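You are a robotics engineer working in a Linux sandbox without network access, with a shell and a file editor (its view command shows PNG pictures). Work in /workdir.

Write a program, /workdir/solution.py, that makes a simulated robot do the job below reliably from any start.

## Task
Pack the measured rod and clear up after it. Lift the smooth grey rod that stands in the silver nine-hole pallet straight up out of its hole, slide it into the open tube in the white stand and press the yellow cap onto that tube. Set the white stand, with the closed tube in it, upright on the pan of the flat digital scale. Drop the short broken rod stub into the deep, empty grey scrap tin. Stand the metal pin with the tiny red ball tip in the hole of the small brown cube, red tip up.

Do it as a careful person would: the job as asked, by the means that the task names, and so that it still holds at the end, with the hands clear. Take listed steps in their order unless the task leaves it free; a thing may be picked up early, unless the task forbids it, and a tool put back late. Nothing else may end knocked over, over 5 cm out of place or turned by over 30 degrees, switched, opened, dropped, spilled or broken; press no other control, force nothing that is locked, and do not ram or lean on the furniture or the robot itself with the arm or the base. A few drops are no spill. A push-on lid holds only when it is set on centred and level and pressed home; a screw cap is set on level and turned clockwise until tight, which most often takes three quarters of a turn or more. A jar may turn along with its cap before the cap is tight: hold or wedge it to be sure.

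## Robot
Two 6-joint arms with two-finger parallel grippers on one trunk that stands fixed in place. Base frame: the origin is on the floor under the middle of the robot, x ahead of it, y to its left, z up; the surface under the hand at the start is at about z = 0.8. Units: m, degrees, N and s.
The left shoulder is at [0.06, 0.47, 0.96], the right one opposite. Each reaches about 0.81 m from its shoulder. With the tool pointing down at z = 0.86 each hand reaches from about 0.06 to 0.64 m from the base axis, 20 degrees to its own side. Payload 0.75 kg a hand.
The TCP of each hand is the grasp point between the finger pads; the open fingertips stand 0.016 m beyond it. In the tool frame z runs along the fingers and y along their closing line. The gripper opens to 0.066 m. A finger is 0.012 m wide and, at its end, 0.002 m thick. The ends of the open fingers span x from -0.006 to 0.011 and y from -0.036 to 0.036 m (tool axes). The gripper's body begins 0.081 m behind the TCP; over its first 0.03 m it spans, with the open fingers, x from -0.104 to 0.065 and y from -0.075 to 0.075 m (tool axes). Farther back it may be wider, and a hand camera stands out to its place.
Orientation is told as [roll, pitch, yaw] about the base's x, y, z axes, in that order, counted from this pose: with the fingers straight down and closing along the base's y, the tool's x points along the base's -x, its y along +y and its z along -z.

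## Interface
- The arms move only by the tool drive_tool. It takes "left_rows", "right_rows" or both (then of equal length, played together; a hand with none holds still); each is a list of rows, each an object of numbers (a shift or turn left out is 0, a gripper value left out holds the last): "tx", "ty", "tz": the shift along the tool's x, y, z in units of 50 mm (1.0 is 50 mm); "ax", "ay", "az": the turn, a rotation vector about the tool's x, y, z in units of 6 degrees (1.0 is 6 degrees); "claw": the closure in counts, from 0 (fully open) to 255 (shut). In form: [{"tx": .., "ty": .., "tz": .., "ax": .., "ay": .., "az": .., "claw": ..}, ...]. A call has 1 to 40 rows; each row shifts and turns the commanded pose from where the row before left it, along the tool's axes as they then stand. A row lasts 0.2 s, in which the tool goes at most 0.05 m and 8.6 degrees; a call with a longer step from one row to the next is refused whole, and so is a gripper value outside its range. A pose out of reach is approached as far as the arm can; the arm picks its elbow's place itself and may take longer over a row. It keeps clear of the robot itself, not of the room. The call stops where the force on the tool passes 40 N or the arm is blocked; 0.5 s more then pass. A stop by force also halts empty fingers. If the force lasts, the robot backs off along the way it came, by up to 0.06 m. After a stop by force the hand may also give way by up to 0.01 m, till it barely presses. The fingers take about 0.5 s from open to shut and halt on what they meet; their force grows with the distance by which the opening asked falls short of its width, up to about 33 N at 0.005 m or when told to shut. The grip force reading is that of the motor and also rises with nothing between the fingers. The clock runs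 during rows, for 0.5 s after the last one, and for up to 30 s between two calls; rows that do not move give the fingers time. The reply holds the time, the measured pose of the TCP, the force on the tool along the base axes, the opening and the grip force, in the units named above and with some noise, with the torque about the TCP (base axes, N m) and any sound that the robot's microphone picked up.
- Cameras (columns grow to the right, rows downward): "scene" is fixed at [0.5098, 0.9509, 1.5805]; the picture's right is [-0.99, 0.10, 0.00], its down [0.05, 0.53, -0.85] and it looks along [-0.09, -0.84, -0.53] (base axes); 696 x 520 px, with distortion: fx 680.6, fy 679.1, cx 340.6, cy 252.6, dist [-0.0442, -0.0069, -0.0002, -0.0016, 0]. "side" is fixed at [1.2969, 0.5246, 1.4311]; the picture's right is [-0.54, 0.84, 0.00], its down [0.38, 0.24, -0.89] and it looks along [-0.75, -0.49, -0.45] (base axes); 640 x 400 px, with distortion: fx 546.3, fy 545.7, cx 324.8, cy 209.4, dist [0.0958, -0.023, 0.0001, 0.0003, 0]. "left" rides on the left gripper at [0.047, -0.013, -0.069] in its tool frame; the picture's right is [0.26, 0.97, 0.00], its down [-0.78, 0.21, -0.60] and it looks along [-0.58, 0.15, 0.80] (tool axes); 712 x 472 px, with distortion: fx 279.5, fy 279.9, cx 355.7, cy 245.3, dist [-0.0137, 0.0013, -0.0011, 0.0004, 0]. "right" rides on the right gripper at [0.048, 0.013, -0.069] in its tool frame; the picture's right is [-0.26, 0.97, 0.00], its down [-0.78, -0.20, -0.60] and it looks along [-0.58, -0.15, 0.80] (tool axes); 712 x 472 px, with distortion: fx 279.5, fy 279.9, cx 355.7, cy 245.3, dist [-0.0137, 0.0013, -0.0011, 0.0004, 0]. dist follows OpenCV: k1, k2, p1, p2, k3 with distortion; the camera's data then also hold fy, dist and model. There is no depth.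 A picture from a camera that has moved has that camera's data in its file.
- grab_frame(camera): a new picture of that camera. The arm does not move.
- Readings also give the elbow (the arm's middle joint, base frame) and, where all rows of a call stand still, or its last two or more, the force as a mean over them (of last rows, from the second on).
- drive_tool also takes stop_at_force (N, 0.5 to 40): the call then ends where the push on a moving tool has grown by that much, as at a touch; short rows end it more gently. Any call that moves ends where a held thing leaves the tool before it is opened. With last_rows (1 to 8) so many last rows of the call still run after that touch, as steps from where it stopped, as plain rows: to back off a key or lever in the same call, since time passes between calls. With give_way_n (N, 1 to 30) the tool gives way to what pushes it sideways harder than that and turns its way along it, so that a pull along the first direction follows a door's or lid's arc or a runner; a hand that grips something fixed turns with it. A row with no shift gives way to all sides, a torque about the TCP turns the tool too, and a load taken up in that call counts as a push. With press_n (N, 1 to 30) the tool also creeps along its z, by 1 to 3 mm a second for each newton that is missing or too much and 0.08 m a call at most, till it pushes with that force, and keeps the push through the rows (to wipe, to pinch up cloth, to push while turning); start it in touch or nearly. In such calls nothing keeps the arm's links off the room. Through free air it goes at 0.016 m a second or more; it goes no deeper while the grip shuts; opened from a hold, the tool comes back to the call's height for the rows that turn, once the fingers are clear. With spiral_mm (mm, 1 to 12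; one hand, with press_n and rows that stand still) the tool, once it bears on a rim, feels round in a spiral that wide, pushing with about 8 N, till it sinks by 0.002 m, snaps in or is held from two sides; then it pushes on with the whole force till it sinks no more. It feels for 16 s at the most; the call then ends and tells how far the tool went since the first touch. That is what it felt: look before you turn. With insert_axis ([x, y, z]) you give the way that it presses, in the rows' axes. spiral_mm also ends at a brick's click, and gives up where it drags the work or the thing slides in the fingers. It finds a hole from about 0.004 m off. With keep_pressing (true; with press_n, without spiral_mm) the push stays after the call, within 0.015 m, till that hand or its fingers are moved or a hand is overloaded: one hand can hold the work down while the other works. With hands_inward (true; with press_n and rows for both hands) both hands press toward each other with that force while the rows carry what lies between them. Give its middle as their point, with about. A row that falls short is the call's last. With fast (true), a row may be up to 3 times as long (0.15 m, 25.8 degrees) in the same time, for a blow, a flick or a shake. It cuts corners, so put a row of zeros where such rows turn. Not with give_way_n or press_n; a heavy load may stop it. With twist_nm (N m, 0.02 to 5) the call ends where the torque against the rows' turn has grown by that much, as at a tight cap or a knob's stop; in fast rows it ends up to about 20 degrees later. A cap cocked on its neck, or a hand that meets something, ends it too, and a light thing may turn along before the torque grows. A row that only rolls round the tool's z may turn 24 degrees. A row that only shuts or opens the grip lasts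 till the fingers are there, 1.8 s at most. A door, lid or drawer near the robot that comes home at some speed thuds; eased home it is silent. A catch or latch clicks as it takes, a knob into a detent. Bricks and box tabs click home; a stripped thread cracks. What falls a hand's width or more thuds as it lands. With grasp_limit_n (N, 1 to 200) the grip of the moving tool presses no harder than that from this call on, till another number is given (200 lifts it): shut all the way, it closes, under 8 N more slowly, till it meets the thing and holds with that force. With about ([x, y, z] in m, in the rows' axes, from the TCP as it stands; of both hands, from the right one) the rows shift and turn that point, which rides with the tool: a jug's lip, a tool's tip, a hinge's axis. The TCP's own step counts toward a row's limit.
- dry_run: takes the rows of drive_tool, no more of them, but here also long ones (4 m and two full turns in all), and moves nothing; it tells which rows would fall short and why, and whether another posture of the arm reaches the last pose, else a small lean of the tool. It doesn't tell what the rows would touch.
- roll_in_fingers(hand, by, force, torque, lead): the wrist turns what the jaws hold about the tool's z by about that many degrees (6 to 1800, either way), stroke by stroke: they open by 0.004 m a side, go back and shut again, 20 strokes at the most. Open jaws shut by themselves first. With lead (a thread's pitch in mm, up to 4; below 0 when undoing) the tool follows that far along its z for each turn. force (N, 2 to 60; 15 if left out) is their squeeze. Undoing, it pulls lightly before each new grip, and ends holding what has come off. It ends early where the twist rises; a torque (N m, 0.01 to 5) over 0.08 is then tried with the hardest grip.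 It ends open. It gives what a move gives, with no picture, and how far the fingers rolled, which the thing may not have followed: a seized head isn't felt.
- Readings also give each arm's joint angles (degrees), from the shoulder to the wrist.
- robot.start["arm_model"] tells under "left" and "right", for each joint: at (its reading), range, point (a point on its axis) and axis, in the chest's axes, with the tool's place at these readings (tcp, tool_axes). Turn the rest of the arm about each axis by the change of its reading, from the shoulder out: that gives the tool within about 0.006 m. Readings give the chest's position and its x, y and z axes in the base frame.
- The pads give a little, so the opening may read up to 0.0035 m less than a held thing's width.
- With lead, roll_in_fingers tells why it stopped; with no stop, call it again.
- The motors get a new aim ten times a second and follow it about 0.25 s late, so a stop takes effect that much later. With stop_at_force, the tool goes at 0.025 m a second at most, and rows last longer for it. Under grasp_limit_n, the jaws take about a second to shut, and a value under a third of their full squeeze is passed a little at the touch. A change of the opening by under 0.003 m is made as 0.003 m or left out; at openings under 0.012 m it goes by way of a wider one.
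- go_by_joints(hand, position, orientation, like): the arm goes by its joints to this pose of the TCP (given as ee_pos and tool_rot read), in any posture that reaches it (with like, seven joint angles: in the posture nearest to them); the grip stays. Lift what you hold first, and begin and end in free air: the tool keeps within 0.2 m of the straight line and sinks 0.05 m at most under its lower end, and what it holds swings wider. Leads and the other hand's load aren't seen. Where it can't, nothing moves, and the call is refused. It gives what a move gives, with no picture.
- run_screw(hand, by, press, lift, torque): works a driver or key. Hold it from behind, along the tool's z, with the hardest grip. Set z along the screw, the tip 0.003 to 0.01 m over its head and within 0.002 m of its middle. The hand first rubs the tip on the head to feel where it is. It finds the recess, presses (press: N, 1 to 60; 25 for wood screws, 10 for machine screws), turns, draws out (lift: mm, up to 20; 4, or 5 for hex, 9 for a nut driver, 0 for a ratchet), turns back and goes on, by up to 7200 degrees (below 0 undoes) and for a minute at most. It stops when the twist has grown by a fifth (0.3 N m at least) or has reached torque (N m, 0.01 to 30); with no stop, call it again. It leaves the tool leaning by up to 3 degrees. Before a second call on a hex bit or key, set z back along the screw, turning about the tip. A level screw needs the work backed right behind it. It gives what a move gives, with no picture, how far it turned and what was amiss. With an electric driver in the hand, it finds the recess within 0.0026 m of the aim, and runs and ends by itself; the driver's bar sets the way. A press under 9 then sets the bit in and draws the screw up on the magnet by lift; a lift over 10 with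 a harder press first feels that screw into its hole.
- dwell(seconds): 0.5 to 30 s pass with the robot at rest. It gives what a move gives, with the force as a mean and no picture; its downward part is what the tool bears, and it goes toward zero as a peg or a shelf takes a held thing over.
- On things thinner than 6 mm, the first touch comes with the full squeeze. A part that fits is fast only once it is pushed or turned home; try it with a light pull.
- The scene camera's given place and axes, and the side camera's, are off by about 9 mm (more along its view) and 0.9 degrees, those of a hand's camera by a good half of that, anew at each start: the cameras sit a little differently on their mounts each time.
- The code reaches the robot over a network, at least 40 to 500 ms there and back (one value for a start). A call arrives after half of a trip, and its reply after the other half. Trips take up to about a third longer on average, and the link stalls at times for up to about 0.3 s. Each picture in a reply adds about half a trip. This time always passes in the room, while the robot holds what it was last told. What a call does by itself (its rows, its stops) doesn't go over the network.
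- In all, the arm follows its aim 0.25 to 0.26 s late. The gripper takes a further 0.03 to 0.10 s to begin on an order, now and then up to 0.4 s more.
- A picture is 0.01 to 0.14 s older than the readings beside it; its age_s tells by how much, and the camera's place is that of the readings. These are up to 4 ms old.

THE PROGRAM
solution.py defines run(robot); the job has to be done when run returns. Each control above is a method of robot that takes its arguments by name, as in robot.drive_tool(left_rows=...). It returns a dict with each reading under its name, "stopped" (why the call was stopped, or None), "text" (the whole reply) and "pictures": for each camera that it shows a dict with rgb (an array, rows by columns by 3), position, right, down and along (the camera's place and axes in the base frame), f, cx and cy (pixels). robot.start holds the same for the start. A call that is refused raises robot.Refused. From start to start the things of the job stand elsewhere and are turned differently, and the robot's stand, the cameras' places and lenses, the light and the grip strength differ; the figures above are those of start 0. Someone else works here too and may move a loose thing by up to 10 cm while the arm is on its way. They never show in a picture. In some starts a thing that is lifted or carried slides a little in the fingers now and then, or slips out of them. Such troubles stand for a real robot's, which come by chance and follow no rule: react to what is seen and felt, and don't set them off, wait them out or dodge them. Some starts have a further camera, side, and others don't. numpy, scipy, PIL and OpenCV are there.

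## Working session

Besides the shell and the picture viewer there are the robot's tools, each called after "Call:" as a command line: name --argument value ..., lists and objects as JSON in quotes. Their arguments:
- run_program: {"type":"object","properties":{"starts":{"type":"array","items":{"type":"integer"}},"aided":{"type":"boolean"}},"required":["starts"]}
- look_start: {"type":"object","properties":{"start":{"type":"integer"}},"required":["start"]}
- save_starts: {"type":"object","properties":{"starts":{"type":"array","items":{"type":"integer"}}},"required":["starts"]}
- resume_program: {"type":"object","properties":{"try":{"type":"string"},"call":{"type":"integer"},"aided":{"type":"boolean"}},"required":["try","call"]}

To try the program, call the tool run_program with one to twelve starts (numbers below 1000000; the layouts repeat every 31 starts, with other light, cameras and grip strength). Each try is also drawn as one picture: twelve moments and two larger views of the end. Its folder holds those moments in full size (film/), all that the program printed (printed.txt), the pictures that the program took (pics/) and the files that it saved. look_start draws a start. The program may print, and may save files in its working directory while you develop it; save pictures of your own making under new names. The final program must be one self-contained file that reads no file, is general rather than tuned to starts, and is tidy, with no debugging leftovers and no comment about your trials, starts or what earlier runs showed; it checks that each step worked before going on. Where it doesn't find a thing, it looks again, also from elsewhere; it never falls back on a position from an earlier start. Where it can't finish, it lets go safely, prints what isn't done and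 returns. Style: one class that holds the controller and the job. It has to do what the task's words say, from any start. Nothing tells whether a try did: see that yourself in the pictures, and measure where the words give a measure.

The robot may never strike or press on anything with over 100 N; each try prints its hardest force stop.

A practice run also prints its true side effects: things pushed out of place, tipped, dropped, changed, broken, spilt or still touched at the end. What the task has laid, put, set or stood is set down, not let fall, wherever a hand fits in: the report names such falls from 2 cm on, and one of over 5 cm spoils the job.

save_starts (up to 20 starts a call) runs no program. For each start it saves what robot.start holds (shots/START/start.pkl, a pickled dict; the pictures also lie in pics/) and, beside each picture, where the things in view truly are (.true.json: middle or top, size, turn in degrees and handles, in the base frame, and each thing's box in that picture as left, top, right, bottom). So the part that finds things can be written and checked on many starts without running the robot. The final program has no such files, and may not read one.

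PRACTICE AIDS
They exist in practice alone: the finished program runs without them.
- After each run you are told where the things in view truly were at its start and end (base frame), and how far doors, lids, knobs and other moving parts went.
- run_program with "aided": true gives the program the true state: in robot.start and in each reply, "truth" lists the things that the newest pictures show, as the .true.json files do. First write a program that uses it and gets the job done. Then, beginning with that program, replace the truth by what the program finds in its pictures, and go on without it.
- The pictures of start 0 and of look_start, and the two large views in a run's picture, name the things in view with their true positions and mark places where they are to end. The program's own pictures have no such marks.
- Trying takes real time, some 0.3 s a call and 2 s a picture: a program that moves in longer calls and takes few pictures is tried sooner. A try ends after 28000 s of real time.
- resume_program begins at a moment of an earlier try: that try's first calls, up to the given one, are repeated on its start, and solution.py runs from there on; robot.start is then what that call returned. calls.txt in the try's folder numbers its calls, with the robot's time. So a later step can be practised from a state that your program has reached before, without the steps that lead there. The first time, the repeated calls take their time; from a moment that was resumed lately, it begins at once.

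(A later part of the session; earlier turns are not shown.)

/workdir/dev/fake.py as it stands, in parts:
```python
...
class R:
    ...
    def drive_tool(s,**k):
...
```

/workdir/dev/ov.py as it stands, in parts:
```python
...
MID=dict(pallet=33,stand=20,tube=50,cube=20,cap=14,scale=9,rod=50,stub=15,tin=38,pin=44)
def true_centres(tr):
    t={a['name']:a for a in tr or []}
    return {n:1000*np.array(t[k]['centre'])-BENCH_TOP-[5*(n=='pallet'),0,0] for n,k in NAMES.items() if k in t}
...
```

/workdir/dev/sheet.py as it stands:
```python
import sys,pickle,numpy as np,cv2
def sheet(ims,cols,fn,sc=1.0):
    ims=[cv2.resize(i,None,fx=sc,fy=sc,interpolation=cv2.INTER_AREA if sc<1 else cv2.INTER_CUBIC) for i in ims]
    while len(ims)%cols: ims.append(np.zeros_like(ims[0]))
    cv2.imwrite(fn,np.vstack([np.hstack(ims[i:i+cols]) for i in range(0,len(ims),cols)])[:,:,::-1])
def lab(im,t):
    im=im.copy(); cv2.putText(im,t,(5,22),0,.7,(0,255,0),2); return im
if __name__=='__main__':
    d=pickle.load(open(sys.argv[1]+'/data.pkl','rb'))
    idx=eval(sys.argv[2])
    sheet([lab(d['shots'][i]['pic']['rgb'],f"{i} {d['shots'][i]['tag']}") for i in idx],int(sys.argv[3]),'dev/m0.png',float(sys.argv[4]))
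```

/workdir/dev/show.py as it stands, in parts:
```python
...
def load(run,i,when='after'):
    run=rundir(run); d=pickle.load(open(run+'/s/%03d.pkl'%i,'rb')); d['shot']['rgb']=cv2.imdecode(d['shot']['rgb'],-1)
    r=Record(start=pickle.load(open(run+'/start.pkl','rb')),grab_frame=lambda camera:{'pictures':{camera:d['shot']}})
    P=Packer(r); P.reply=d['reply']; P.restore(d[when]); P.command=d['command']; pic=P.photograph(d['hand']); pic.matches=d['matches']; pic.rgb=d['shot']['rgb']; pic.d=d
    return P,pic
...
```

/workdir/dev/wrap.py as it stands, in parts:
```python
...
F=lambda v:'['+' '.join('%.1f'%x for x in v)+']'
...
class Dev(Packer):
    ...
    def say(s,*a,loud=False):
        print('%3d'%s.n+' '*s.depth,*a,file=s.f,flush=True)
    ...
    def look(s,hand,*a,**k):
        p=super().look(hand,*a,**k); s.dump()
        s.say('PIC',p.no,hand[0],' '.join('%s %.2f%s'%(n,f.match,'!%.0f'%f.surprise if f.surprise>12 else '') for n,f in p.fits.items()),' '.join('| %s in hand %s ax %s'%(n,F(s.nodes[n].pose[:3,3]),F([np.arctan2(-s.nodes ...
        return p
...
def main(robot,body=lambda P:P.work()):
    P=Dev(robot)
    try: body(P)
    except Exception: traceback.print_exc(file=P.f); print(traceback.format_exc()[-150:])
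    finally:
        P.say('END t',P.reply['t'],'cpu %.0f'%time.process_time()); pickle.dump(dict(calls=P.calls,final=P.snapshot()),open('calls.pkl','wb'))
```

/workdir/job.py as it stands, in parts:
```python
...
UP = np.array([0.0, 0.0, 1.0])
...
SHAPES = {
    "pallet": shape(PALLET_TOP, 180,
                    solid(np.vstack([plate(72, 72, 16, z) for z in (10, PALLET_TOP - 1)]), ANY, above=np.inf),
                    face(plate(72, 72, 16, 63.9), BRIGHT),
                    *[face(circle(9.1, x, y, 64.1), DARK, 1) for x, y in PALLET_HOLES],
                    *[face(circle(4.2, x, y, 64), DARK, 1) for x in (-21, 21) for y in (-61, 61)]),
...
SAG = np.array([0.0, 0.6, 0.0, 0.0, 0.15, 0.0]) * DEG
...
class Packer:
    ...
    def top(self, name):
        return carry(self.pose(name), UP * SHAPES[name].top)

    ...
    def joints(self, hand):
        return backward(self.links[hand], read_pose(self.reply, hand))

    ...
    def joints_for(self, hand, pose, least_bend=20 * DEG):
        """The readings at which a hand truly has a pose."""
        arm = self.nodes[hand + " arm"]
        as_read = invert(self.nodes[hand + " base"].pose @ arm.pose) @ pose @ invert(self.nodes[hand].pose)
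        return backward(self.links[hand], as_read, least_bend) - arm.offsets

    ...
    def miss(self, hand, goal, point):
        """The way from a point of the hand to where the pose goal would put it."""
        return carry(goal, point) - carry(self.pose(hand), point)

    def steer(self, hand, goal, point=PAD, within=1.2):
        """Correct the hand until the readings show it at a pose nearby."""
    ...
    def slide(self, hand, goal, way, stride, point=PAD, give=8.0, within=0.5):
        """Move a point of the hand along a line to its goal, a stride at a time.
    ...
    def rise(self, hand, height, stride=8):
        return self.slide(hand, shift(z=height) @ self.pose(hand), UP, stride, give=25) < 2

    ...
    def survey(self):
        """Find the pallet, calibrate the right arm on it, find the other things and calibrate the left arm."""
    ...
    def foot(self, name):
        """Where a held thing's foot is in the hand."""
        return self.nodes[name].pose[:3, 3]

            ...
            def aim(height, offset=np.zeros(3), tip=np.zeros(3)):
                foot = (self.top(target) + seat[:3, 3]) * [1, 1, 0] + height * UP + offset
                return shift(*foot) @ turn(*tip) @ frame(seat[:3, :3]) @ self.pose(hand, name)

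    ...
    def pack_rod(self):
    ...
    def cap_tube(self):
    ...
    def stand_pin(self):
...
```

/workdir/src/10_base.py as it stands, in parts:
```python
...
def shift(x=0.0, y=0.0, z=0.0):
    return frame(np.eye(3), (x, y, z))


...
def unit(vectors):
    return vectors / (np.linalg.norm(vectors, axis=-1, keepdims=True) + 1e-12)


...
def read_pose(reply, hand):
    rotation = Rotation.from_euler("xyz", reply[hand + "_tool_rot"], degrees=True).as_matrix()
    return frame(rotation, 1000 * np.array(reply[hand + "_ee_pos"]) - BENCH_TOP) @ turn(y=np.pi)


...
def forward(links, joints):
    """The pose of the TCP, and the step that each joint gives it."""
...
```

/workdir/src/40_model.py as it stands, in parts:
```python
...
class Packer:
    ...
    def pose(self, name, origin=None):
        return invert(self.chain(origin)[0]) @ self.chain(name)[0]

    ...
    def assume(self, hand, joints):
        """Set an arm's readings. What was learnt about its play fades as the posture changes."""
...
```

View /workdir/dev/m0.png

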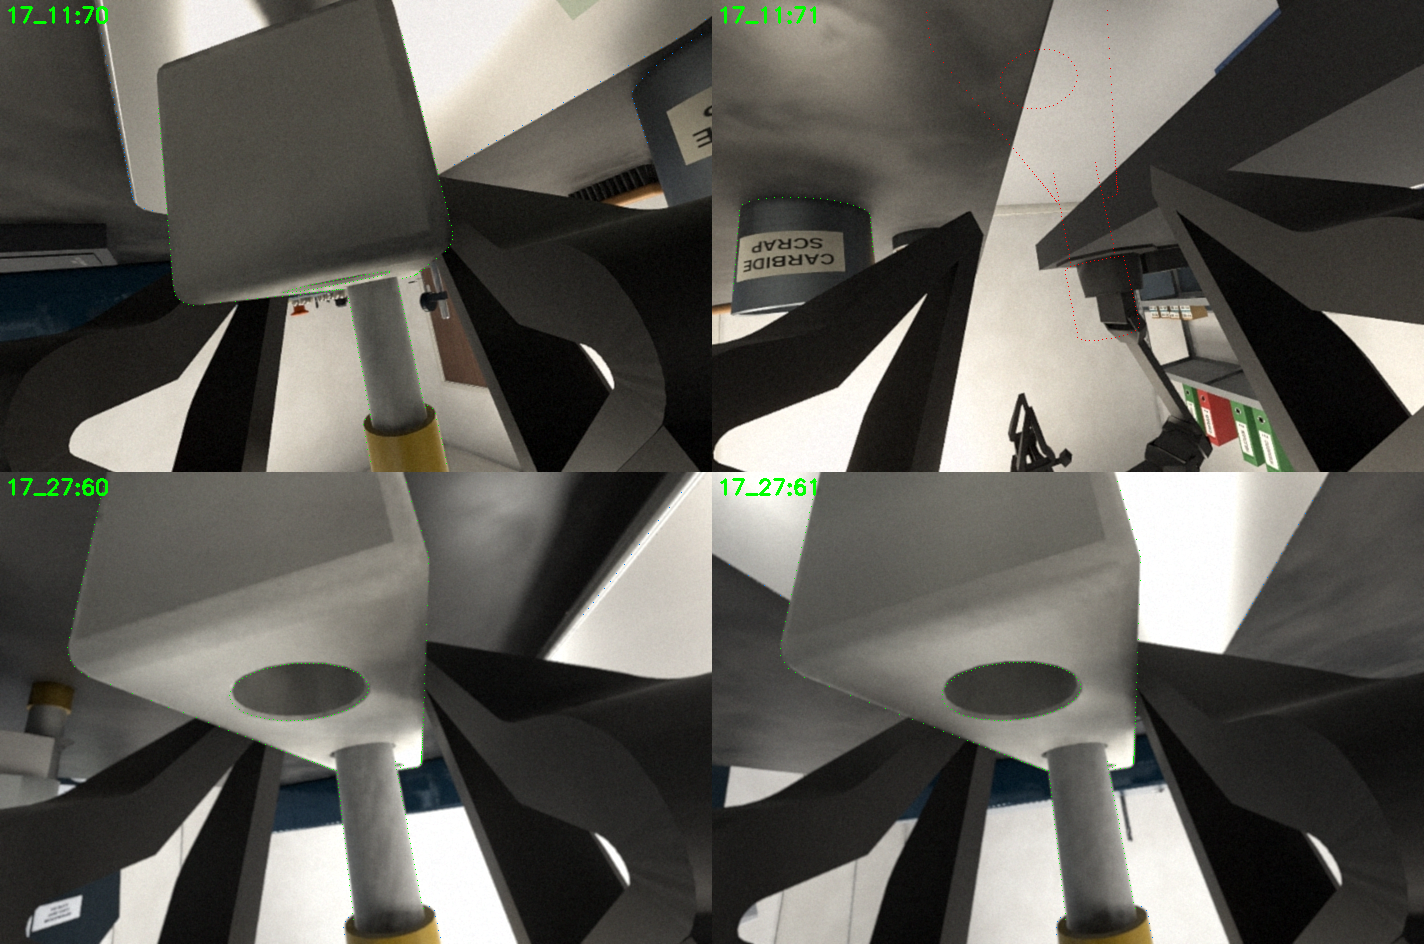

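View /workdir/start0/pics/000_scene.png

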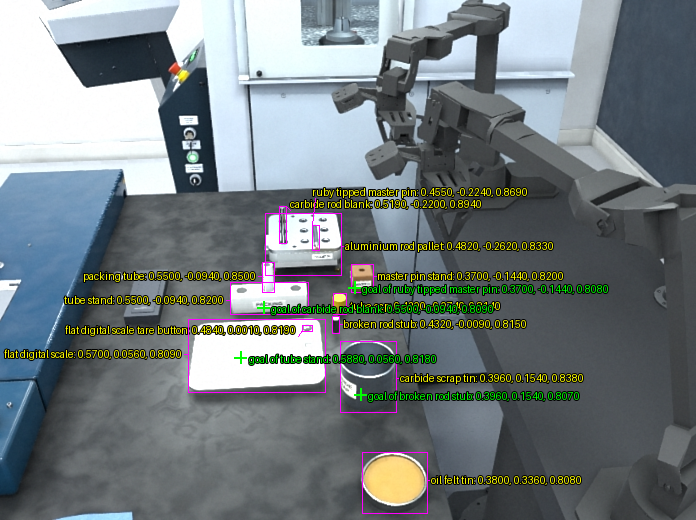

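```bash
cd /workdir
cat > solution.py <<'E'
import sys; sys.path.insert(0,'/workdir/dev')
from wrap import *
def feel(s,hand,force,radius):
    lower=forward(s.links[hand],s.joints_for(hand,shift(z=-10)@s.pose(hand)))[0]
    way=unit(s.command[hand][:3,:3].T@(lower-read_pose(s.reply,hand))[:3,3]); P0=s.pose(hand); t=s.reply['t']
    s.reply=s.robot.drive_tool(**{hand+'_rows':[{'tx':0.0}]*3},press_n=force,spiral_mm=radius,insert_axis=way.tolist())
    s.assume(hand,s.joints(hand)); s.command[hand],s.windup[hand]=read_pose(s.reply,hand),SAG.copy()
    s.say('FEEL',F((s.pose(hand)-P0)[:3,3]),'%.1fs'%(s.reply['t']-t),s.reply['text'][:330].replace('\n',' '))
def enter(s,hand,name,target,aim,way,tip,start,end):
    def one(dx,dy,force,radius):
        rim=s.top(target)[2]; off=np.array([dx,dy,0.])
        s.steer(hand,aim(rim+(22 if name=='cap' else 14),off),s.foot(name),2)
        s.slide(hand,aim(rim+8,off),-UP,5,s.foot(name),give=20,within=2)
        s.look(hand,target,name)
        s.slide(hand,aim(rim+2,off),-UP,2,s.foot(name),give=10,within=1)
        m=-s.miss(hand,aim(rim),s.foot(name))
        feel(s,hand,force,radius); h=s.pose(name)[2,3]-rim; c=true_centres(s.reply['truth'])
        s.look(hand,target,name)
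        s.say('TRIAL',name,force,radius,'from',F(m),'h %.1f'%h,'depth %.0f'%(c[name][2]-MID[name]-SHAPES[target].top) if name in c else 'depth ?','at',F(c[target][:2]) if target in c else '')
        return s.pose(name)[2,3]-rim
    V={'rod':[(0,0,4,6),(2.5,0,4,6),(0,-2.5,4,8)],'cap':[(0,0,3,6),(0,0,3,9),(1.5,0,3,9),(0,1.5,3,12)],'pin':[(0,0,3,4),(1.5,0,3,4),(0,-1.5,3,6),(0,0,3,4)]}[name]
    if name not in s.__dict__.setdefault('tried',[]):
        s.tried.append(name)
        for v in V:
            h=one(*v)
            if name=='cap' and h<-6.7: return True
            s.rise(hand,14-h)
    h=one(*V[0])
    if h<-3.5: return True
    s.rise(hand,14-h); return False
Dev.enter=enter
def body(P):
    P.survey(); P.pack_rod(); P.cap_tube(); P.stand_pin()
def run(robot): main(robot,body)
E
sed -i "s/print(traceback.format_exc()\[-150:\])/print(traceback.format_exc()[-80:])/" dev/wrap.py
```

```text
(no output)
```

Call:
run_program --starts '[7,0,27,4,6,9]' --aided true

```text
start 7: the program ran to its end; ended at 624 s after 276 calls; force stops 0; side effects: tube/cap is still touched; picture: runs/018_start7/film.png
truly, at the start (base frame, m): carbide rod blank middle [0.569, -0.217, 0.894], turned -180.0 degrees; yellow cap packing tube top [0.6, -0.091, 0.809], turned -180.0 degrees; packing tube middle [0.6, -0.091, 0.85], turned -180.0 degrees; tube stand middle [0.6, -0.091, 0.82], turned -180.0 degrees; flat digital scale pan top [0.638, 0.059, 0.818], turned -90.0 degrees; broken rod stub middle [0.509, -0.059, 0.815], turned -53.0 degrees; carbide scrap tin middle [0.427, 0.215, 0.838], turned -166.0 degrees; ruby tipped master pin middle [0.505, -0.221, 0.869], turned -180.0 degrees; master pin stand bore top [0.42, -0.141, 0.808], turned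 -180.0 degrees; master pin stand middle [0.42, -0.141, 0.82], turned -180.0 degrees; aluminium rod pallet middle [0.532, -0.259, 0.833], turned -180.0 degrees; tube cap middle [0.47, -0.071, 0.814], turned -180.0 degrees; flat digital scale tare button middle [0.534, 0.004, 0.819], slid to -0.0 (shut 0.0, open 0.002); oil felt tin middle [0.43, 0.339, 0.808], turned -180.0 degrees; flat digital scale middle [0.62, 0.059, 0.809], turned -90.0 degrees
truly, at the end (base frame, m): carbide rod blank middle [0.597, -0.091, 0.86], turned -163.0 degrees; yellow cap packing tube top [0.6, -0.092, 0.809], turned 158.0 degrees; packing tube middle [0.598, -0.092, 0.85], turned 158.0 degrees; tube stand middle [0.6, -0.091, 0.82], turned -180.0 degrees; flat digital scale pan top [0.638, 0.059, 0.818], turned -90.0 degrees; broken rod stub middle [0.509, -0.059, 0.815], turned -53.0 degrees; carbide scrap tin middle [0.427, 0.215, 0.838], turned -166.0 degrees; ruby tipped master pin middle [0.504, -0.221, 0.869], turned 180.0 degrees; master pin stand bore top [0.42, -0.141, 0.808], turned -180.0 degrees; tube cap middle [0.593, -0.091, 0.92], turned -129.0 degrees; flat digital scale tare button middle [0.534, 0.004, 0.819], slid to -0.0 (shut 0.0, open 0.002); flat digital scale middle [0.62, 0.059, 0.809], turned -90.0 degrees; aluminium rod pallet middle [0.532, -0.259, 0.833], turned 180.0 degrees; master pin stand middle [0.42, -0.141, 0.82], turned -180.0 degrees; steel setting block middle [0.832, -0.132, 0.811], turned -180.0 degrees; felt oiling block middle [0.44, 0.459, 0.812], turned -165.0 degrees
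truly, parts that move: flat digital scale tare button slides from 0 (shut) to 2 (open) mm: -0 at the start, -0 to -0 on the way, -0 at the end; ink pad lid turns from 0 (shut) to 180 (open) degrees: 180 at the start, 180 to 180 on the way, 180 at the end; machine hatch door slides from 0 (shut) to 370 (open) mm: 0 at the start, 0 to 0 on the way, 0 at the end; chuck jaw slides from 0 (shut) to 3 (open) mm: -0 at the start, -0 to -0 on the way, -0 at the end; measuring spindle turns from 0 (shut) to 360 (open) degrees: 0 at the start, 0 to 0 on the way, 0 at the end

    raise RuntimeError(setback)
RuntimeError: the cap did not go onto the tube

start 0: the program ran to its end; ended at 466 s after 180 calls; force stops 0; side effects: none; picture: runs/018_start0/film.png
truly, at the start (base frame, m): carbide rod blank middle [0.519, -0.22, 0.894], turned -180.0 degrees; yellow cap packing tube top [0.55, -0.094, 0.809], turned -180.0 degrees; packing tube middle [0.55, -0.094, 0.85], turned -180.0 degrees; tube stand middle [0.55, -0.094, 0.82], turned -180.0 degrees; flat digital scale pan top [0.588, 0.056, 0.818], turned -90.0 degrees; broken rod stub middle [0.432, -0.009, 0.815], turned -173.0 degrees; carbide scrap tin middle [0.396, 0.154, 0.838], turned 104.0 degrees; ruby tipped master pin middle [0.455, -0.224, 0.869], turned -180.0 degrees; master pin stand bore top [0.37, -0.144, 0.808], turned -180.0 degrees; master pin stand middle [0.37, -0.144, 0.82], turned -180.0 degrees; tube cap middle [0.42, -0.074, 0.814], turned -180.0 degrees; aluminium rod pallet middle [0.482, -0.262, 0.833], turned -180.0 degrees; flat digital scale tare button middle [0.484, 0.001, 0.819], slid to -0.0 (shut 0.0, open 0.002); oil felt tin middle [0.38, 0.336,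 0.808], turned -180.0 degrees; flat digital scale middle [0.57, 0.056, 0.809], turned -90.0 degrees
truly, at the end (base frame, m): carbide rod blank middle [0.514, -0.125, 0.805], turned 102.0 degrees; yellow cap packing tube top [0.523, -0.081, 0.809], turned -169.0 degrees; packing tube middle [0.523, -0.081, 0.85], turned -169.0 degrees; tube stand middle [0.523, -0.081, 0.82], turned 170.0 degrees; flat digital scale pan top [0.588, 0.056, 0.818], turned -90.0 degrees; broken rod stub middle [0.432, -0.009, 0.815], turned -173.0 degrees; carbide scrap tin middle [0.396, 0.154, 0.838], turned 104.0 degrees; ruby tipped master pin middle [0.454, -0.225, 0.869], turned 180.0 degrees; master pin stand bore top [0.37, -0.144, 0.808], turned -180.0 degrees; tube cap middle [0.42, -0.074, 0.814], turned -180.0 degrees; flat digital scale tare button middle [0.484, 0.001, 0.819], slid to -0.0 (shut 0.0, open 0.002); aluminium rod pallet middle [0.482, -0.262, 0.833], turned 180.0 degrees; master pin stand middle [0.37, -0.144, 0.82], turned -180.0 degrees; flat digital scale middle [0.57, 0.056, 0.809], turned -90.0 degrees; felt oiling block middle [0.39, 0.456, 0.812], turned -165.0 degrees; rubber stamp middle [0.4, 0.55, 0.839], turned -100.0 degrees
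truly, parts that move: flat digital scale tare button slides from 0 (shut) to 2 (open) mm: -0 at the start, -0 to -0 on the way, -0 at the end; ink pad lid turns from 0 (shut) to 180 (open) degrees: 180 at the start, 180 to 180 on the way, 180 at the end; machine hatch door slides from 0 (shut) to 370 (open) mm: 0 at the start, 0 to 0 on the way, 0 at the end; measuring spindle turns from 0 (shut) to 360 (open) degrees: 0 at the start, 0 to 0 on the way, 0 at the end
e RuntimeError(f"the {name} was not found")
RuntimeError: the rod was not found

start 27: the program ran to its end; ended at 505 s after 216 calls; force stops 0; side effects: master pin is still touched; picture: runs/018_start27/film.png
truly, at the start (base frame, m): carbide rod blank middle [0.469, -0.437, 0.894], turned -180.0 degrees; yellow cap packing tube top [0.5, -0.311, 0.809], turned -180.0 degrees; packing tube middle [0.5, -0.311, 0.85], turned -180.0 degrees; tube stand middle [0.5, -0.311, 0.82], turned -180.0 degrees; flat digital scale pan top [0.538, -0.161, 0.818], turned -90.0 degrees; broken rod stub middle [0.33, -0.171, 0.815], turned 180.0 degrees; carbide scrap tin middle [0.393, 0.002, 0.838], turned -131.0 degrees; ruby tipped master pin middle [0.405, -0.441, 0.869], turned -180.0 degrees; master pin stand bore top [0.32, -0.361, 0.808], turned -180.0 degrees; aluminium rod pallet middle [0.432, -0.479, 0.833], turned -180.0 degrees; machine hatch door middle [0.34, -0.645, 1.366], slid to 0.0 (shut 0.0, open 0.37); rubber stamp middle [0.35, 0.55, 0.839], turned -100.0 degrees; master pin stand middle [0.32, -0.361, 0.82], turned -180.0 degrees; bench brush middle [0.567, 0.497, 0.822], turned -160.0 degrees; chuck jaw middle [0.3, -0.807, 1.145], slid to -0.0 (shut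 0.0, open 0.003); tube cap middle [0.37, -0.291, 0.814], turned -180.0 degrees
truly, at the end (base frame, m): carbide rod blank middle [0.498, -0.309, 0.86], turned -146.0 degrees; yellow cap packing tube top [0.498, -0.308, 0.809], turned -158.0 degrees; packing tube middle [0.498, -0.308, 0.85], turned -158.0 degrees; tube stand middle [0.497, -0.308, 0.82], turned -180.0 degrees; flat digital scale pan top [0.538, -0.161, 0.818], turned -90.0 degrees; broken rod stub middle [0.33, -0.171, 0.815], turned 180.0 degrees; carbide scrap tin middle [0.393, 0.002, 0.838], turned -131.0 degrees; ruby tipped master pin middle [0.333, -0.35, 0.963], turned -67.0 degrees; master pin stand bore top [0.32, -0.361, 0.808], turned -180.0 degrees; master pin stand middle [0.32, -0.361, 0.82], turned -180.0 degrees; tube cap middle [0.498, -0.308, 0.901], turned -116.0 degrees; aluminium rod pallet middle [0.432, -0.479, 0.833], turned -180.0 degrees; flat digital scale tare button middle [0.434, -0.216, 0.819], slid to -0.0 (shut 0.0, open 0.002); rubber stamp middle [0.35, 0.55, 0.839], turned -100.0 degrees; flat digital scale middle [0.52, -0.161, 0.809], turned -90.0 degrees; felt oiling block middle [0.34, 0.239, 0.812], turned -165.0 degrees
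truly, parts that move: machine hatch door slides from 0 (shut) to 370 (open) mm: 0 at the start, 0 to 0 on the way, 0 at the end; chuck jaw slides from 0 (shut) to 3 (open) mm: -0 at the start, -0 to -0 on the way, -0 at the end; flat digital scale tare button slides from 0 (shut) to 2 (open) mm: -0 at the start, -0 to -0 on the way, -0 at the end
an't be seen from above it")
RuntimeError: the cube can't be seen from above it

start 4: the program ran to its end; ended at 565 s after 262 calls; force stops 0; side effects: master pin is still touched; picture: runs/018_start4/film.png
truly, at the start (base frame, m): carbide rod blank middle [0.5, -0.326, 0.894], turned 180.0 degrees; yellow cap packing tube top [0.53, -0.2, 0.809], turned 180.0 degrees; packing tube middle [0.53, -0.2, 0.85], turned 180.0 degrees; tube stand middle [0.53, -0.2, 0.82], turned 180.0 degrees; flat digital scale pan top [0.568, -0.05, 0.818], turned -90.0 degrees; broken rod stub middle [0.372, -0.11, 0.815], turned 64.0 degrees; carbide scrap tin middle [0.451, 0.112, 0.838], turned 102.0 degrees; ruby tipped master pin middle [0.436, -0.331, 0.869], turned 180.0 degrees; master pin stand bore top [0.35, -0.25, 0.808], turned 180.0 degrees; flat digital scale tare button middle [0.464, -0.105, 0.819], slid to -0.0 (shut 0.0, open 0.002); tube cap middle [0.4, -0.18, 0.814], turned 180.0 degrees; master pin stand middle [0.35, -0.25, 0.82], turned 180.0 degrees; oil felt tin middle [0.36, 0.23, 0.808], turned 180.0 degrees; flat digital scale middle [0.55, -0.05, 0.809], turned -90.0 degrees; aluminium rod pallet middle [0.463, -0.368, 0.833], turned 180.0 degrees; felt oiling block middle [0.37, 0.35, 0.812], turned -165.0 degrees
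truly, at the end (base frame, m): carbide rod blank middle [0.53, -0.209, 0.86], turned 170.0 degrees; yellow cap packing tube top [0.531, -0.209, 0.809], turned 162.0 degrees; packing tube middle [0.531, -0.209, 0.85], turned 162.0 degrees; tube stand middle [0.531, -0.209, 0.82], turned -176.0 degrees; flat digital scale pan top [0.568, -0.05, 0.818], turned -90.0 degrees; broken rod stub middle [0.372, -0.11, 0.815], turned 64.0 degrees; carbide scrap tin middle [0.451, 0.112, 0.838], turned 102.0 degrees; ruby tipped master pin middle [0.338, -0.255, 0.973], turned 117.0 degrees; master pin stand bore top [0.35, -0.25, 0.808], turned 180.0 degrees; master pin stand middle [0.35, -0.25, 0.82], turned 180.0 degrees; tube cap middle [0.531, -0.209, 0.901], turned -109.0 degrees; aluminium rod pallet middle [0.463, -0.368, 0.833], turned 180.0 degrees; rubber stamp middle [0.35, 0.5, 0.839], turned -100.0 degrees; flat digital scale tare button middle [0.464, -0.105, 0.819], slid to -0.0 (shut 0.0, open 0.002); felt oiling block middle [0.37, 0.35, 0.812], turned -165.0 degrees; ink pad lid middle [0.365, 0.627, 0.803], turned to 180.0 degrees (shut 0.0, open 180.0)
truly, parts that move: flat digital scale tare button slides from 0 (shut) to 2 (open) mm: -0 at the start, -0 to -0 on the way, -0 at the end; ink pad lid turns from 0 (shut) to 180 (open) degrees: 180 at the start, 180 to 180 on the way, 180 at the end
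an't be seen from above it")
RuntimeError: the cube can't be seen from above it

start 6: the program ran to its end; ended at 454 s after 216 calls; force stops 0; side effects: tube is still touched; tube/cap is still touched; picture: runs/018_start6/film.png
truly, at the start (base frame, m): carbide rod blank middle [0.519, -0.399, 0.894], turned 180.0 degrees; yellow cap packing tube top [0.55, -0.272, 0.809], turned 180.0 degrees; packing tube middle [0.55, -0.272, 0.85], turned 180.0 degrees; tube stand middle [0.55, -0.272, 0.82], turned 180.0 degrees; flat digital scale pan top [0.588, -0.122, 0.818], turned -90.0 degrees; broken rod stub middle [0.434, -0.085, 0.815], turned -17.0 degrees; carbide scrap tin middle [0.467, 0.027, 0.838], turned 167.0 degrees; ruby tipped master pin middle [0.455, -0.404, 0.869], turned 180.0 degrees; master pin stand bore top [0.37, -0.322, 0.808], turned 180.0 degrees; aluminium rod pallet middle [0.482, -0.441, 0.833], turned 180.0 degrees; rubber stamp middle [0.4, 0.55, 0.839], turned -100.0 degrees; master pin stand middle [0.37, -0.322, 0.82], turned 180.0 degrees; machine hatch door middle [0.39, -0.646, 1.366], slid to 0.0 (shut 0.0, open 0.37); bench brush middle [0.617, 0.497, 0.822], turned -160.0 degrees; tube cap middle [0.42, -0.252, 0.814], turned 180.0 degrees; felt oiling block middle [0.39, 0.278, 0.812], turned -165.0 degrees
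truly, at the end (base frame, m): carbide rod blank middle [0.544, -0.274, 0.86], turned 169.0 degrees; yellow cap packing tube top [0.546, -0.273, 0.809], turned -158.0 degrees; packing tube middle [0.545, -0.273, 0.85], turned -158.0 degrees; tube stand middle [0.546, -0.272, 0.82], turned -179.0 degrees; flat digital scale pan top [0.588, -0.122, 0.818], turned -90.0 degrees; broken rod stub middle [0.434, -0.085, 0.815], turned -17.0 degrees; carbide scrap tin middle [0.467, 0.027, 0.838], turned 167.0 degrees; ruby tipped master pin middle [0.454, -0.404, 0.869], turned 180.0 degrees; master pin stand bore top [0.37, -0.322, 0.808], turned 180.0 degrees; tube cap middle [0.544, -0.272, 0.899], turned -112.0 degrees; flat digital scale tare button middle [0.484, -0.177, 0.819], slid to -0.0 (shut 0.0, open 0.002); flat digital scale middle [0.57, -0.122, 0.809], turned -90.0 degrees; aluminium rod pallet middle [0.482, -0.441, 0.833], turned 180.0 degrees; master pin stand middle [0.37, -0.322, 0.82], turned 180.0 degrees; steel setting block middle [0.782, -0.132, 0.811], turned 180.0 degrees; rubber stamp middle [0.4, 0.55, 0.839], turned -100.0 degrees
truly, parts that move: machine hatch door slides from 0 (shut) to 370 (open) mm: 0 at the start, 0 to 0 on the way, 0 at the end; chuck jaw slides from 0 (shut) to 3 (open) mm: -0 at the start, -0 to -0 on the way, -0 at the end; flat digital scale tare button slides from 0 (shut) to 2 (open) mm: -0 at the start, -0 to -0 on the way, -0 at the end; ink pad lid turns from 0 (shut) to 180 (open) degrees: 180 at the start, 180 to 180 on the way, 180 at the end
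} slipped out of the fingers")
RuntimeError: the cap slipped out of the fingers

start 9: the program ran to its end; ended at 708 s after 355 calls; force stops 0; side effects: none; picture: runs/018_start9/film.png
truly, at the start (base frame, m): carbide rod blank middle [0.519, -0.208, 0.894], turned 180.0 degrees; yellow cap packing tube top [0.55, -0.081, 0.809], turned 180.0 degrees; packing tube middle [0.55, -0.081, 0.85], turned 180.0 degrees; tube stand middle [0.55, -0.081, 0.82], turned 180.0 degrees; flat digital scale pan top [0.588, 0.069, 0.818], turned -90.0 degrees; broken rod stub middle [0.383, 0.14, 0.815], turned -34.0 degrees; carbide scrap tin middle [0.379, 0.22, 0.838], turned 27.0 degrees; ruby tipped master pin middle [0.455, -0.213, 0.869], turned 180.0 degrees; master pin stand bore top [0.37, -0.131, 0.808], turned 180.0 degrees; master pin stand middle [0.37, -0.131, 0.82], turned 180.0 degrees; tube cap middle [0.42, -0.061, 0.814], turned 180.0 degrees; aluminium rod pallet middle [0.482, -0.25, 0.833], turned 180.0 degrees; flat digital scale tare button middle [0.484, 0.014, 0.819], slid to -0.0 (shut 0.0, open 0.002); oil felt tin middle [0.38, 0.349, 0.808], turned 180.0 degrees; flat digital scale middle [0.57, 0.069, 0.809], turned -90.0 degrees
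truly, at the end (base frame, m): carbide rod blank middle [0.552, -0.077, 0.86], turned 170.0 degrees; yellow cap packing tube top [0.552, -0.078, 0.809], turned -157.0 degrees; packing tube middle [0.552, -0.078, 0.85], turned -157.0 degrees; tube stand middle [0.552, -0.079, 0.82], turned -180.0 degrees; flat digital scale pan top [0.588, 0.069, 0.818], turned -90.0 degrees; broken rod stub middle [0.383, 0.14, 0.815], turned -34.0 degrees; carbide scrap tin middle [0.379, 0.22, 0.838], turned 27.0 degrees; ruby tipped master pin middle [0.37, -0.115, 0.805], turned 28.0 degrees; master pin stand bore top [0.37, -0.175, 0.808], turned 165.0 degrees; master pin stand middle [0.37, -0.175, 0.82], turned 165.0 degrees; aluminium rod pallet middle [0.482, -0.25, 0.833], turned 180.0 degrees; tube cap middle [0.552, -0.078, 0.901], turned -112.0 degrees; flat digital scale tare button middle [0.484, 0.014, 0.819], slid to -0.0 (shut 0.0, open 0.002); felt oiling block middle [0.39, 0.469, 0.812], turned -165.0 degrees; oil felt tin middle [0.38, 0.349, 0.808], turned 180.0 degrees; rubber stamp middle [0.4, 0.55, 0.839], turned -100.0 degrees
truly, parts that move: flat digital scale tare button slides from 0 (shut) to 2 (open) mm: -0 at the start, -0 to -0 on the way, -0 at the end; ink pad lid turns from 0 (shut) to 180 (open) degrees: 180 at the start, 180 to 180 on the way, 180 at the end; machine hatch door slides from 0 (shut) to 370 (open) mm: 0 at the start, 0 to 0 on the way, 0 at the end; chuck jaw slides from 0 (shut) to 3 (open) mm: -0 at the start, -0 to -0 on the way, -0 at the end; measuring spindle turns from 0 (shut) to 360 (open) degrees: 0 at the start, 0 to 0 on the way, 0 at the end
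```

```bash
cd /workdir; grep -h "FEEL" runs/018_start4/log.txt | head -2 | cut -c1-500; for s in 7 0 27 4 6 9; do echo == $s; grep  "FEEL\|TRIAL\|NOTE\|SETB" runs/018_start$s/log.txt | sed 's/  */ /g; s/t: .*//' | cut -c1-170; done | head -120
```

```text
 67  FEEL [6.1 -9.5 -69.8] 22.8s t: 175.2 left_ee_pos: [0.2937, 0.4353, 1.0662] left_tool_rot: [-2.1, 1.6, 0.7] left_force: [-0.3, -0.4, -0.4] left_mean force: [-0.95, 0.06, -0.03] left_ft_torque: [-0.03, -0.03, -0.02] left_finger_gap: 0.0659 left_grip_force: 0.1 left_joint angles: [6.5, -22.3, 0.0, 111.3, 2.3, 92.5, 7.3] left_elbow: [0.0018, 0.477, 1.26] right
 85  FEEL [5.8 0.1 -6.4] 17.9s t: 213.1 left_ee_pos: [0.2939, 0.4354, 1.066] left_tool_rot: [-2.0, 1.7, 0.7] left_force: [-0.4, 0.1, -0.6] left_mean force: [-0.43, 0.06, 0.05] left_ft_torque: [0.03, 0.04, 0.0] left_finger_gap: 0.0659 left_grip_force: 0.1 left_joint angles: [6.5, -22.3, 0.0, 111.3, 2.2, 92.5, 7.3] left_elbow: [0.0018, 0.477, 1.26] right_ee_pos
== 7
 62 NOTE the right tool went since the first touch [-0.0038, 0.0014, -0.058]
 62 FEEL [-2.6 1.1 -60.7] 15.1s 
 63 TRIAL rod 4 6 from [-1.2 0.3 2.5] h -58.1 depth -58 at [599.0 -89.0]
 81 NOTE the right tool went since the first touch [-0.0009, 0.0053, -0.0016]
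 81 FEEL [1.4 7.2 -5.8] 17.9s 
 82 TRIAL rod 4 6 from [0.9 -0.3 2.8] h -2.8 depth -0 at [601.0 -85.0]
 95 FEEL [-3.9 -3.2 -58.1] 12.7s 
 96 TRIAL rod 4 8 from [1.3 0.7 -2.5] h -60.4 depth -59 at [598.0 -91.0]
116 NOTE the right tool went since the first touch [0.0011, -0.0013, -0.0668]
116 FEEL [2.4 -1.3 -70.1] 13.2s 
117 TRIAL rod 4 6 from [0.3 -0.7 2.4] h -67.5 depth -66 at [600.0 -93.0]
142 NOTE the right tool went since the first touch [0.0012, -0.007, -0.0043]
142 FEEL [1.9 -6.7 -8.0] 17.9s 
143 TRIAL cap 3 6 from [0.3 -0.7 2.9] h -5.0 depth -3 at [601.0 -94.0]
155 NOTE the right tool went since the first touch [-0.0042, -0.0052, 0.0004]
155 FEEL [-3.2 -4.7 0.5] 18.5s 
156 TRIAL cap 3 9 from [-0.1 -0.6 1.1] h 1.7 depth 1 at [597.0 -94.0]
174 NOTE the right tool went since the first touch [-0.0001, 0.0021, -0.0131]
174 FEEL [-0.3 2.0 -12.8] 13.8s 
175 TRIAL cap 3 9 from [1.6 0.1 14.3] h 1.5 depth 2 at [599.0 -93.0]
189 NOTE the right tool went since the first touch [-0.0026, -0.0067, -0.0008]
189 FEEL [0.0 -6.1 -2.0] 18.5s 
190 TRIAL cap 3 12 from [-0.1 1.2 0.7] h -1.2 depth -0 at [598.0 -95.0]
208 NOTE the right tool went since the first touch [-0.0012, 0.0056, -0.0155]
208 FEEL [-1.4 5.3 -15.2] 19.0s 
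209 TRIAL cap 3 6 from [1.0 0.1 14.4] h -0.9 depth -0 at [600.0 -92.0]
221 NOTE the right tool went since the first touch [-0.003, -0.005, -0.0013]
221 FEEL [-0.3 -3.5 -3.0] 18.7s 
222 TRIAL cap 3 6 from [0.5 0.2 2.6] h -0.3 depth -0 at [598.0 -94.0]
234 NOTE the right tool went since the first touch [0.0018, 0.0058, 0.0005]
234 FEEL [3.1 8.2 -0.6] 17.9s 
235 TRIAL cap 3 6 from [-0.5 -0.5 1.1] h 0.6 depth -0 at [602.0 -89.0]
254 NOTE the right tool went since the first touch [-0.002, 0.0046, 0.0003]
254 FEEL [-1.7 4.6 0.4] 16.9s 
255 TRIAL cap 3 6 from [1.0 1.0 3.5] h 4.0 depth -0 at [599.0 -89.0]
271 NOTE the right tool went since the first touch [-0.0055, -0.0022, -0.0002]
271 FEEL [-4.6 -1.9 -0.7] 17.9s 
272 TRIAL cap 3 6 from [0.3 -0.6 2.8] h 2.1 depth -0 at [598.0 -91.0]
276 SETBACK the cap did not go onto the tube
== 0
 61 FEEL [-0.2 0.7 -74.2] 12.8s 
 62 TRIAL rod 4 6 from [-0.9 0.4 3.0] h -71.2 depth -71 at [550.0 -93.0]
 82 NOTE the right tool went since the first touch [-0.006, -0.0007, -0.0014]
 82 FEEL [-5.1 -0.7 -4.2] 17.6s 
 83 TRIAL rod 4 6 from [2.6 -0.6 2.9] h -1.2 depth -0 at [548.0 -93.0]
 97 NOTE the right tool went since the first touch [0.0044, 0.0074, -0.0039]
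 97 FEEL [5.9 7.9 -4.8] 17.6s 
 98 TRIAL rod 4 8 from [-1.5 -2.6 0.3] h -4.4 depth -2 at [545.0 -97.0]
113 NOTE the right tool went since the first touch [0.0062, 0.0005, -0.0016]
113 FEEL [6.4 0.4 -4.2] 18.9s 
114 TRIAL rod 4 6 from [-1.4 -0.7 1.0] h -2.8 depth -0 at [547.0 -97.0]
126 NOTE the right tool went since the first touch [0.0057, 0.0006, -0.0034]
126 FEEL [6.5 0.0 -6.2] 19.5s 
127 TRIAL rod 4 6 from [-4.7 -2.9 1.1] h -4.9 depth -1 at [545.0 -98.0]
180 SETBACK the rod was not found
== 27
 63 NOTE the right tool went since the first touch [-0.0001, -0.0019, -0.064]
 63 FEEL [1.2 -1.4 -64.4] 12.2s 
 64 TRIAL rod 4 6 from [-1.1 0.0 0.2] h -64.1 depth -64 at [499.0 -312.0]
 82 NOTE the right tool went since the first touch [0.0058, 0.002, -0.0054]
 82 FEEL [6.7 2.2 -7.8] 9.7s 
 83 TRIAL rod 4 6 from [2.8 -0.4 1.9] h -5.8 depth -0 at [500.0 -311.0]
 92 NOTE the right tool went since the first touch [-0.005, -0.0018, -0.0044]
 92 FEEL [-2.2 -1.1 -4.2] 17.5s 
 93 TRIAL rod 4 8 from [-1.3 -3.5 0.1] h -4.0 depth -0 at [498.0 -312.0]
103 NOTE the right tool went since the first touch [-0.0063, 0.0015, -0.0022]
103 FEEL [-2.6 3.1 -5.2] 18.0s 
104 TRIAL rod 4 6 from [-0.9 0.4 2.6] h -2.4 depth -0 at [498.0 -310.0]
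114 NOTE the right tool went since the first touch [0.0005, 0.0062, 0.0]
114 FEEL [0.9 6.8 -57.1] 24.7s 
115 TRIAL rod 4 6 from [-0.4 -0.3 1.9] h -55.2 depth -56 at [500.0 -308.0]
140 NOTE the right tool went since the first touch [0.0011, 0.0057, -0.0028]
140 FEEL [2.4 6.9 -5.8] 17.7s 
141 TRIAL cap 3 6 from [-0.4 -0.0 1.9] h -3.9 depth -0 at [500.0 -308.0]
152 NOTE the right tool went since the first touch [-0.0045, 0.0039, 0.0001]
152 FEEL [-3.4 4.9 -3.4] 18.1s 
153 TRIAL cap 3 9 from [-0.3 -0.3 2.4] h -1.0 depth -0 at [498.0 -307.0]
167 NOTE the right tool went since the first touch [-0.0052, -0.0003, -0.0019]
167 FEEL [-5.3 -0.5 -2.2] 17.5s 
168 TRIAL cap 3 9 from [-3.4 -1.6 1.1] h -1.1 depth 1 at [497.0 -309.0]
181 NOTE the right tool went since the first touch [-0.0036, 0.001, -0.0085]
181 FEEL [-3.6 1.2 -8.8] 17.3s 
182 TRIAL cap 3 12 from [-3.2 1.5 1.6] h -7.3 depth -1 at [495.0 -307.0]
185 NOTE heard snap
216 SETBACK the cube can't be seen from above it
== 4
 67 NOTE the right tool went since the first touch [0.0043, -0.0087, 0.0001]
 67 FEEL [6.1 -9.5 -69.8] 22.8s 
 68 TRIAL rod 4 6 from [-0.2 0.8 1.7] h -68.1 depth -68 at [535.0 -206.0]
 85 NOTE the right tool went since the first touch [0.0052, 0.0001, -0.0035]
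 85 FEEL [5.8 0.1 -6.4] 17.9s 
 86 TRIAL rod 4 6 from [0.4 2.0 2.7] h -3.4 depth -2 at [532.0 -207.0]
 99 NOTE the right tool went since the first touch [-0.0077, 0.0012, -0.0619]
 99 FEEL [-6.4 0.7 -63.9] 24.2s 
100 TRIAL rod 4 8 from [-0.5 -1.2 2.5] h -61.3 depth -62 at [528.0 -207.0]
118 NOTE the right tool went since the first touch [-0.0019, 0.0041, -0.0013]
118 FEEL [-0.8 4.0 -2.9] 17.3s 
119 TRIAL rod 4 6 from [-0.9 1.5 1.0] h -1.8 depth -1 at [528.0 -205.0]
131 NOTE the right tool went since the first touch [-0.0002, 0.0058, -0.0011]
131 FEEL [1.2 5.7 -3.7] 17.6s 
132 TRIAL rod 4 6 from [0.1 -0.8 2.3] h -1.4 depth -0 at [529.0 -205.0]
145 NOTE the right tool went since the first touch [-0.0054, -0.0015, -0.0598]
145 FEEL [-3.4 -1.7 -61.4] 9.8s 
146 TRIAL rod 4 6 from [-0.5 -0.8 1.8] h -59.6 depth -60 at [525.0 -210.0]
172 NOTE the right tool went since the first touch [0.002, 0.0058, -0.0003]
172 FEEL [3.7 5.7 -1.7] 17.3s 
173 TRIAL cap 3 6 from [-0.2 -1.4 1.1] h -0.5 depth -0 at [531.0 -206.0]
185 NOTE the right tool went since the first touch [0.0025, -0.0068, 0.0006]
185 FEEL [3.4 -7.2 -1.8] 17.4s 
186 TRIAL cap 3 9 from [-0.4 -0.2 2.3] h 0.4 depth -0 at [531.0 -212.0]
198 NOTE the right tool went since the first touch [0.0014, 0.0055, -0.0003]
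198 FEEL [2.2 6.7 -2.0] 17.4s 
199 TRIAL cap 3 9 from [1.6 -0.3 2.1] h 0.1 depth -0 at [532.0 -208.0]
212 NOTE the right tool went since the first touch [0.0039, 0.0025, -0.0001]
212 FEEL [5.4 2.9 -3.0] 17.3s 
213 TRIAL cap 3 12 from [-0.5 1.4 1.8] h -1.2 depth -0 at [533.0 -209.0]
226 NOTE the right tool went since the first touch [-0.0008, -0.0011, -0.0053]
226 FEEL [2.2 0.5 -6.6] 3.7s 
227 TRIAL cap 3 6 from [0.0 -0.3 1.9] h -4.6 depth -6 at [531.0 -208.0]
```

```bash
cd /workdir/dev
grep "PIC" ../runs/018_start4/log.txt | sed -n 19,26p;  python3 show.py "17_7:23,25,27 18_4:22,23,25" 3 2.5 280,20,470,250; python3 -c "
from show import *
P,p=load('17_11',70); im=cv2.resize(p.rgb[380:460,350:450],None,fx=7,fy=7,interpolation=cv2.INTER_CUBIC); im=(255*(im/255.)**.6).astype('uint8'); cv2.imwrite('m1.png',im[...,::-1])"
```

```text
 43   PIC 19 r stand 0.95 tube 0.88 pallet 0.93 rod 0.93 
 47   PIC 20 r stand 1.00 tube 0.86 pallet 0.94 rod 0.95 
 51   PIC 21 r pallet 0.95 stand 0.99 tube 0.83 rod 0.88 | rod in hand [35.9 -0.1 78.4] ax [25.3 0.3]
 57   PIC 22 r scale 1.00 stand 1.00 tube 0.74 rod 0.89 | rod in hand [34.7 -0.1 79.0] ax [24.6 0.3]
 62  PIC 23 r scale 1.00 stand 1.00 tube 0.72 rod 0.84 | rod in hand [34.6 -0.1 79.1] ax [24.6 0.3]
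 68  PIC 24 r scale 1.00 tube 0.16 rod 0.84 | rod in hand [34.6 -0.1 79.2] ax [24.7 0.2]
 83  PIC 25 r scale 1.00 stand 0.66 tube 0.85 rod 0.85 | rod in hand [34.6 -0.1 79.2] ax [24.7 0.2]
 86  PIC 26 r scale 1.00 tube 0.61 rod 0.75 | rod in hand [49.6 0.1 69.1] ax [37.8 0.2]
```

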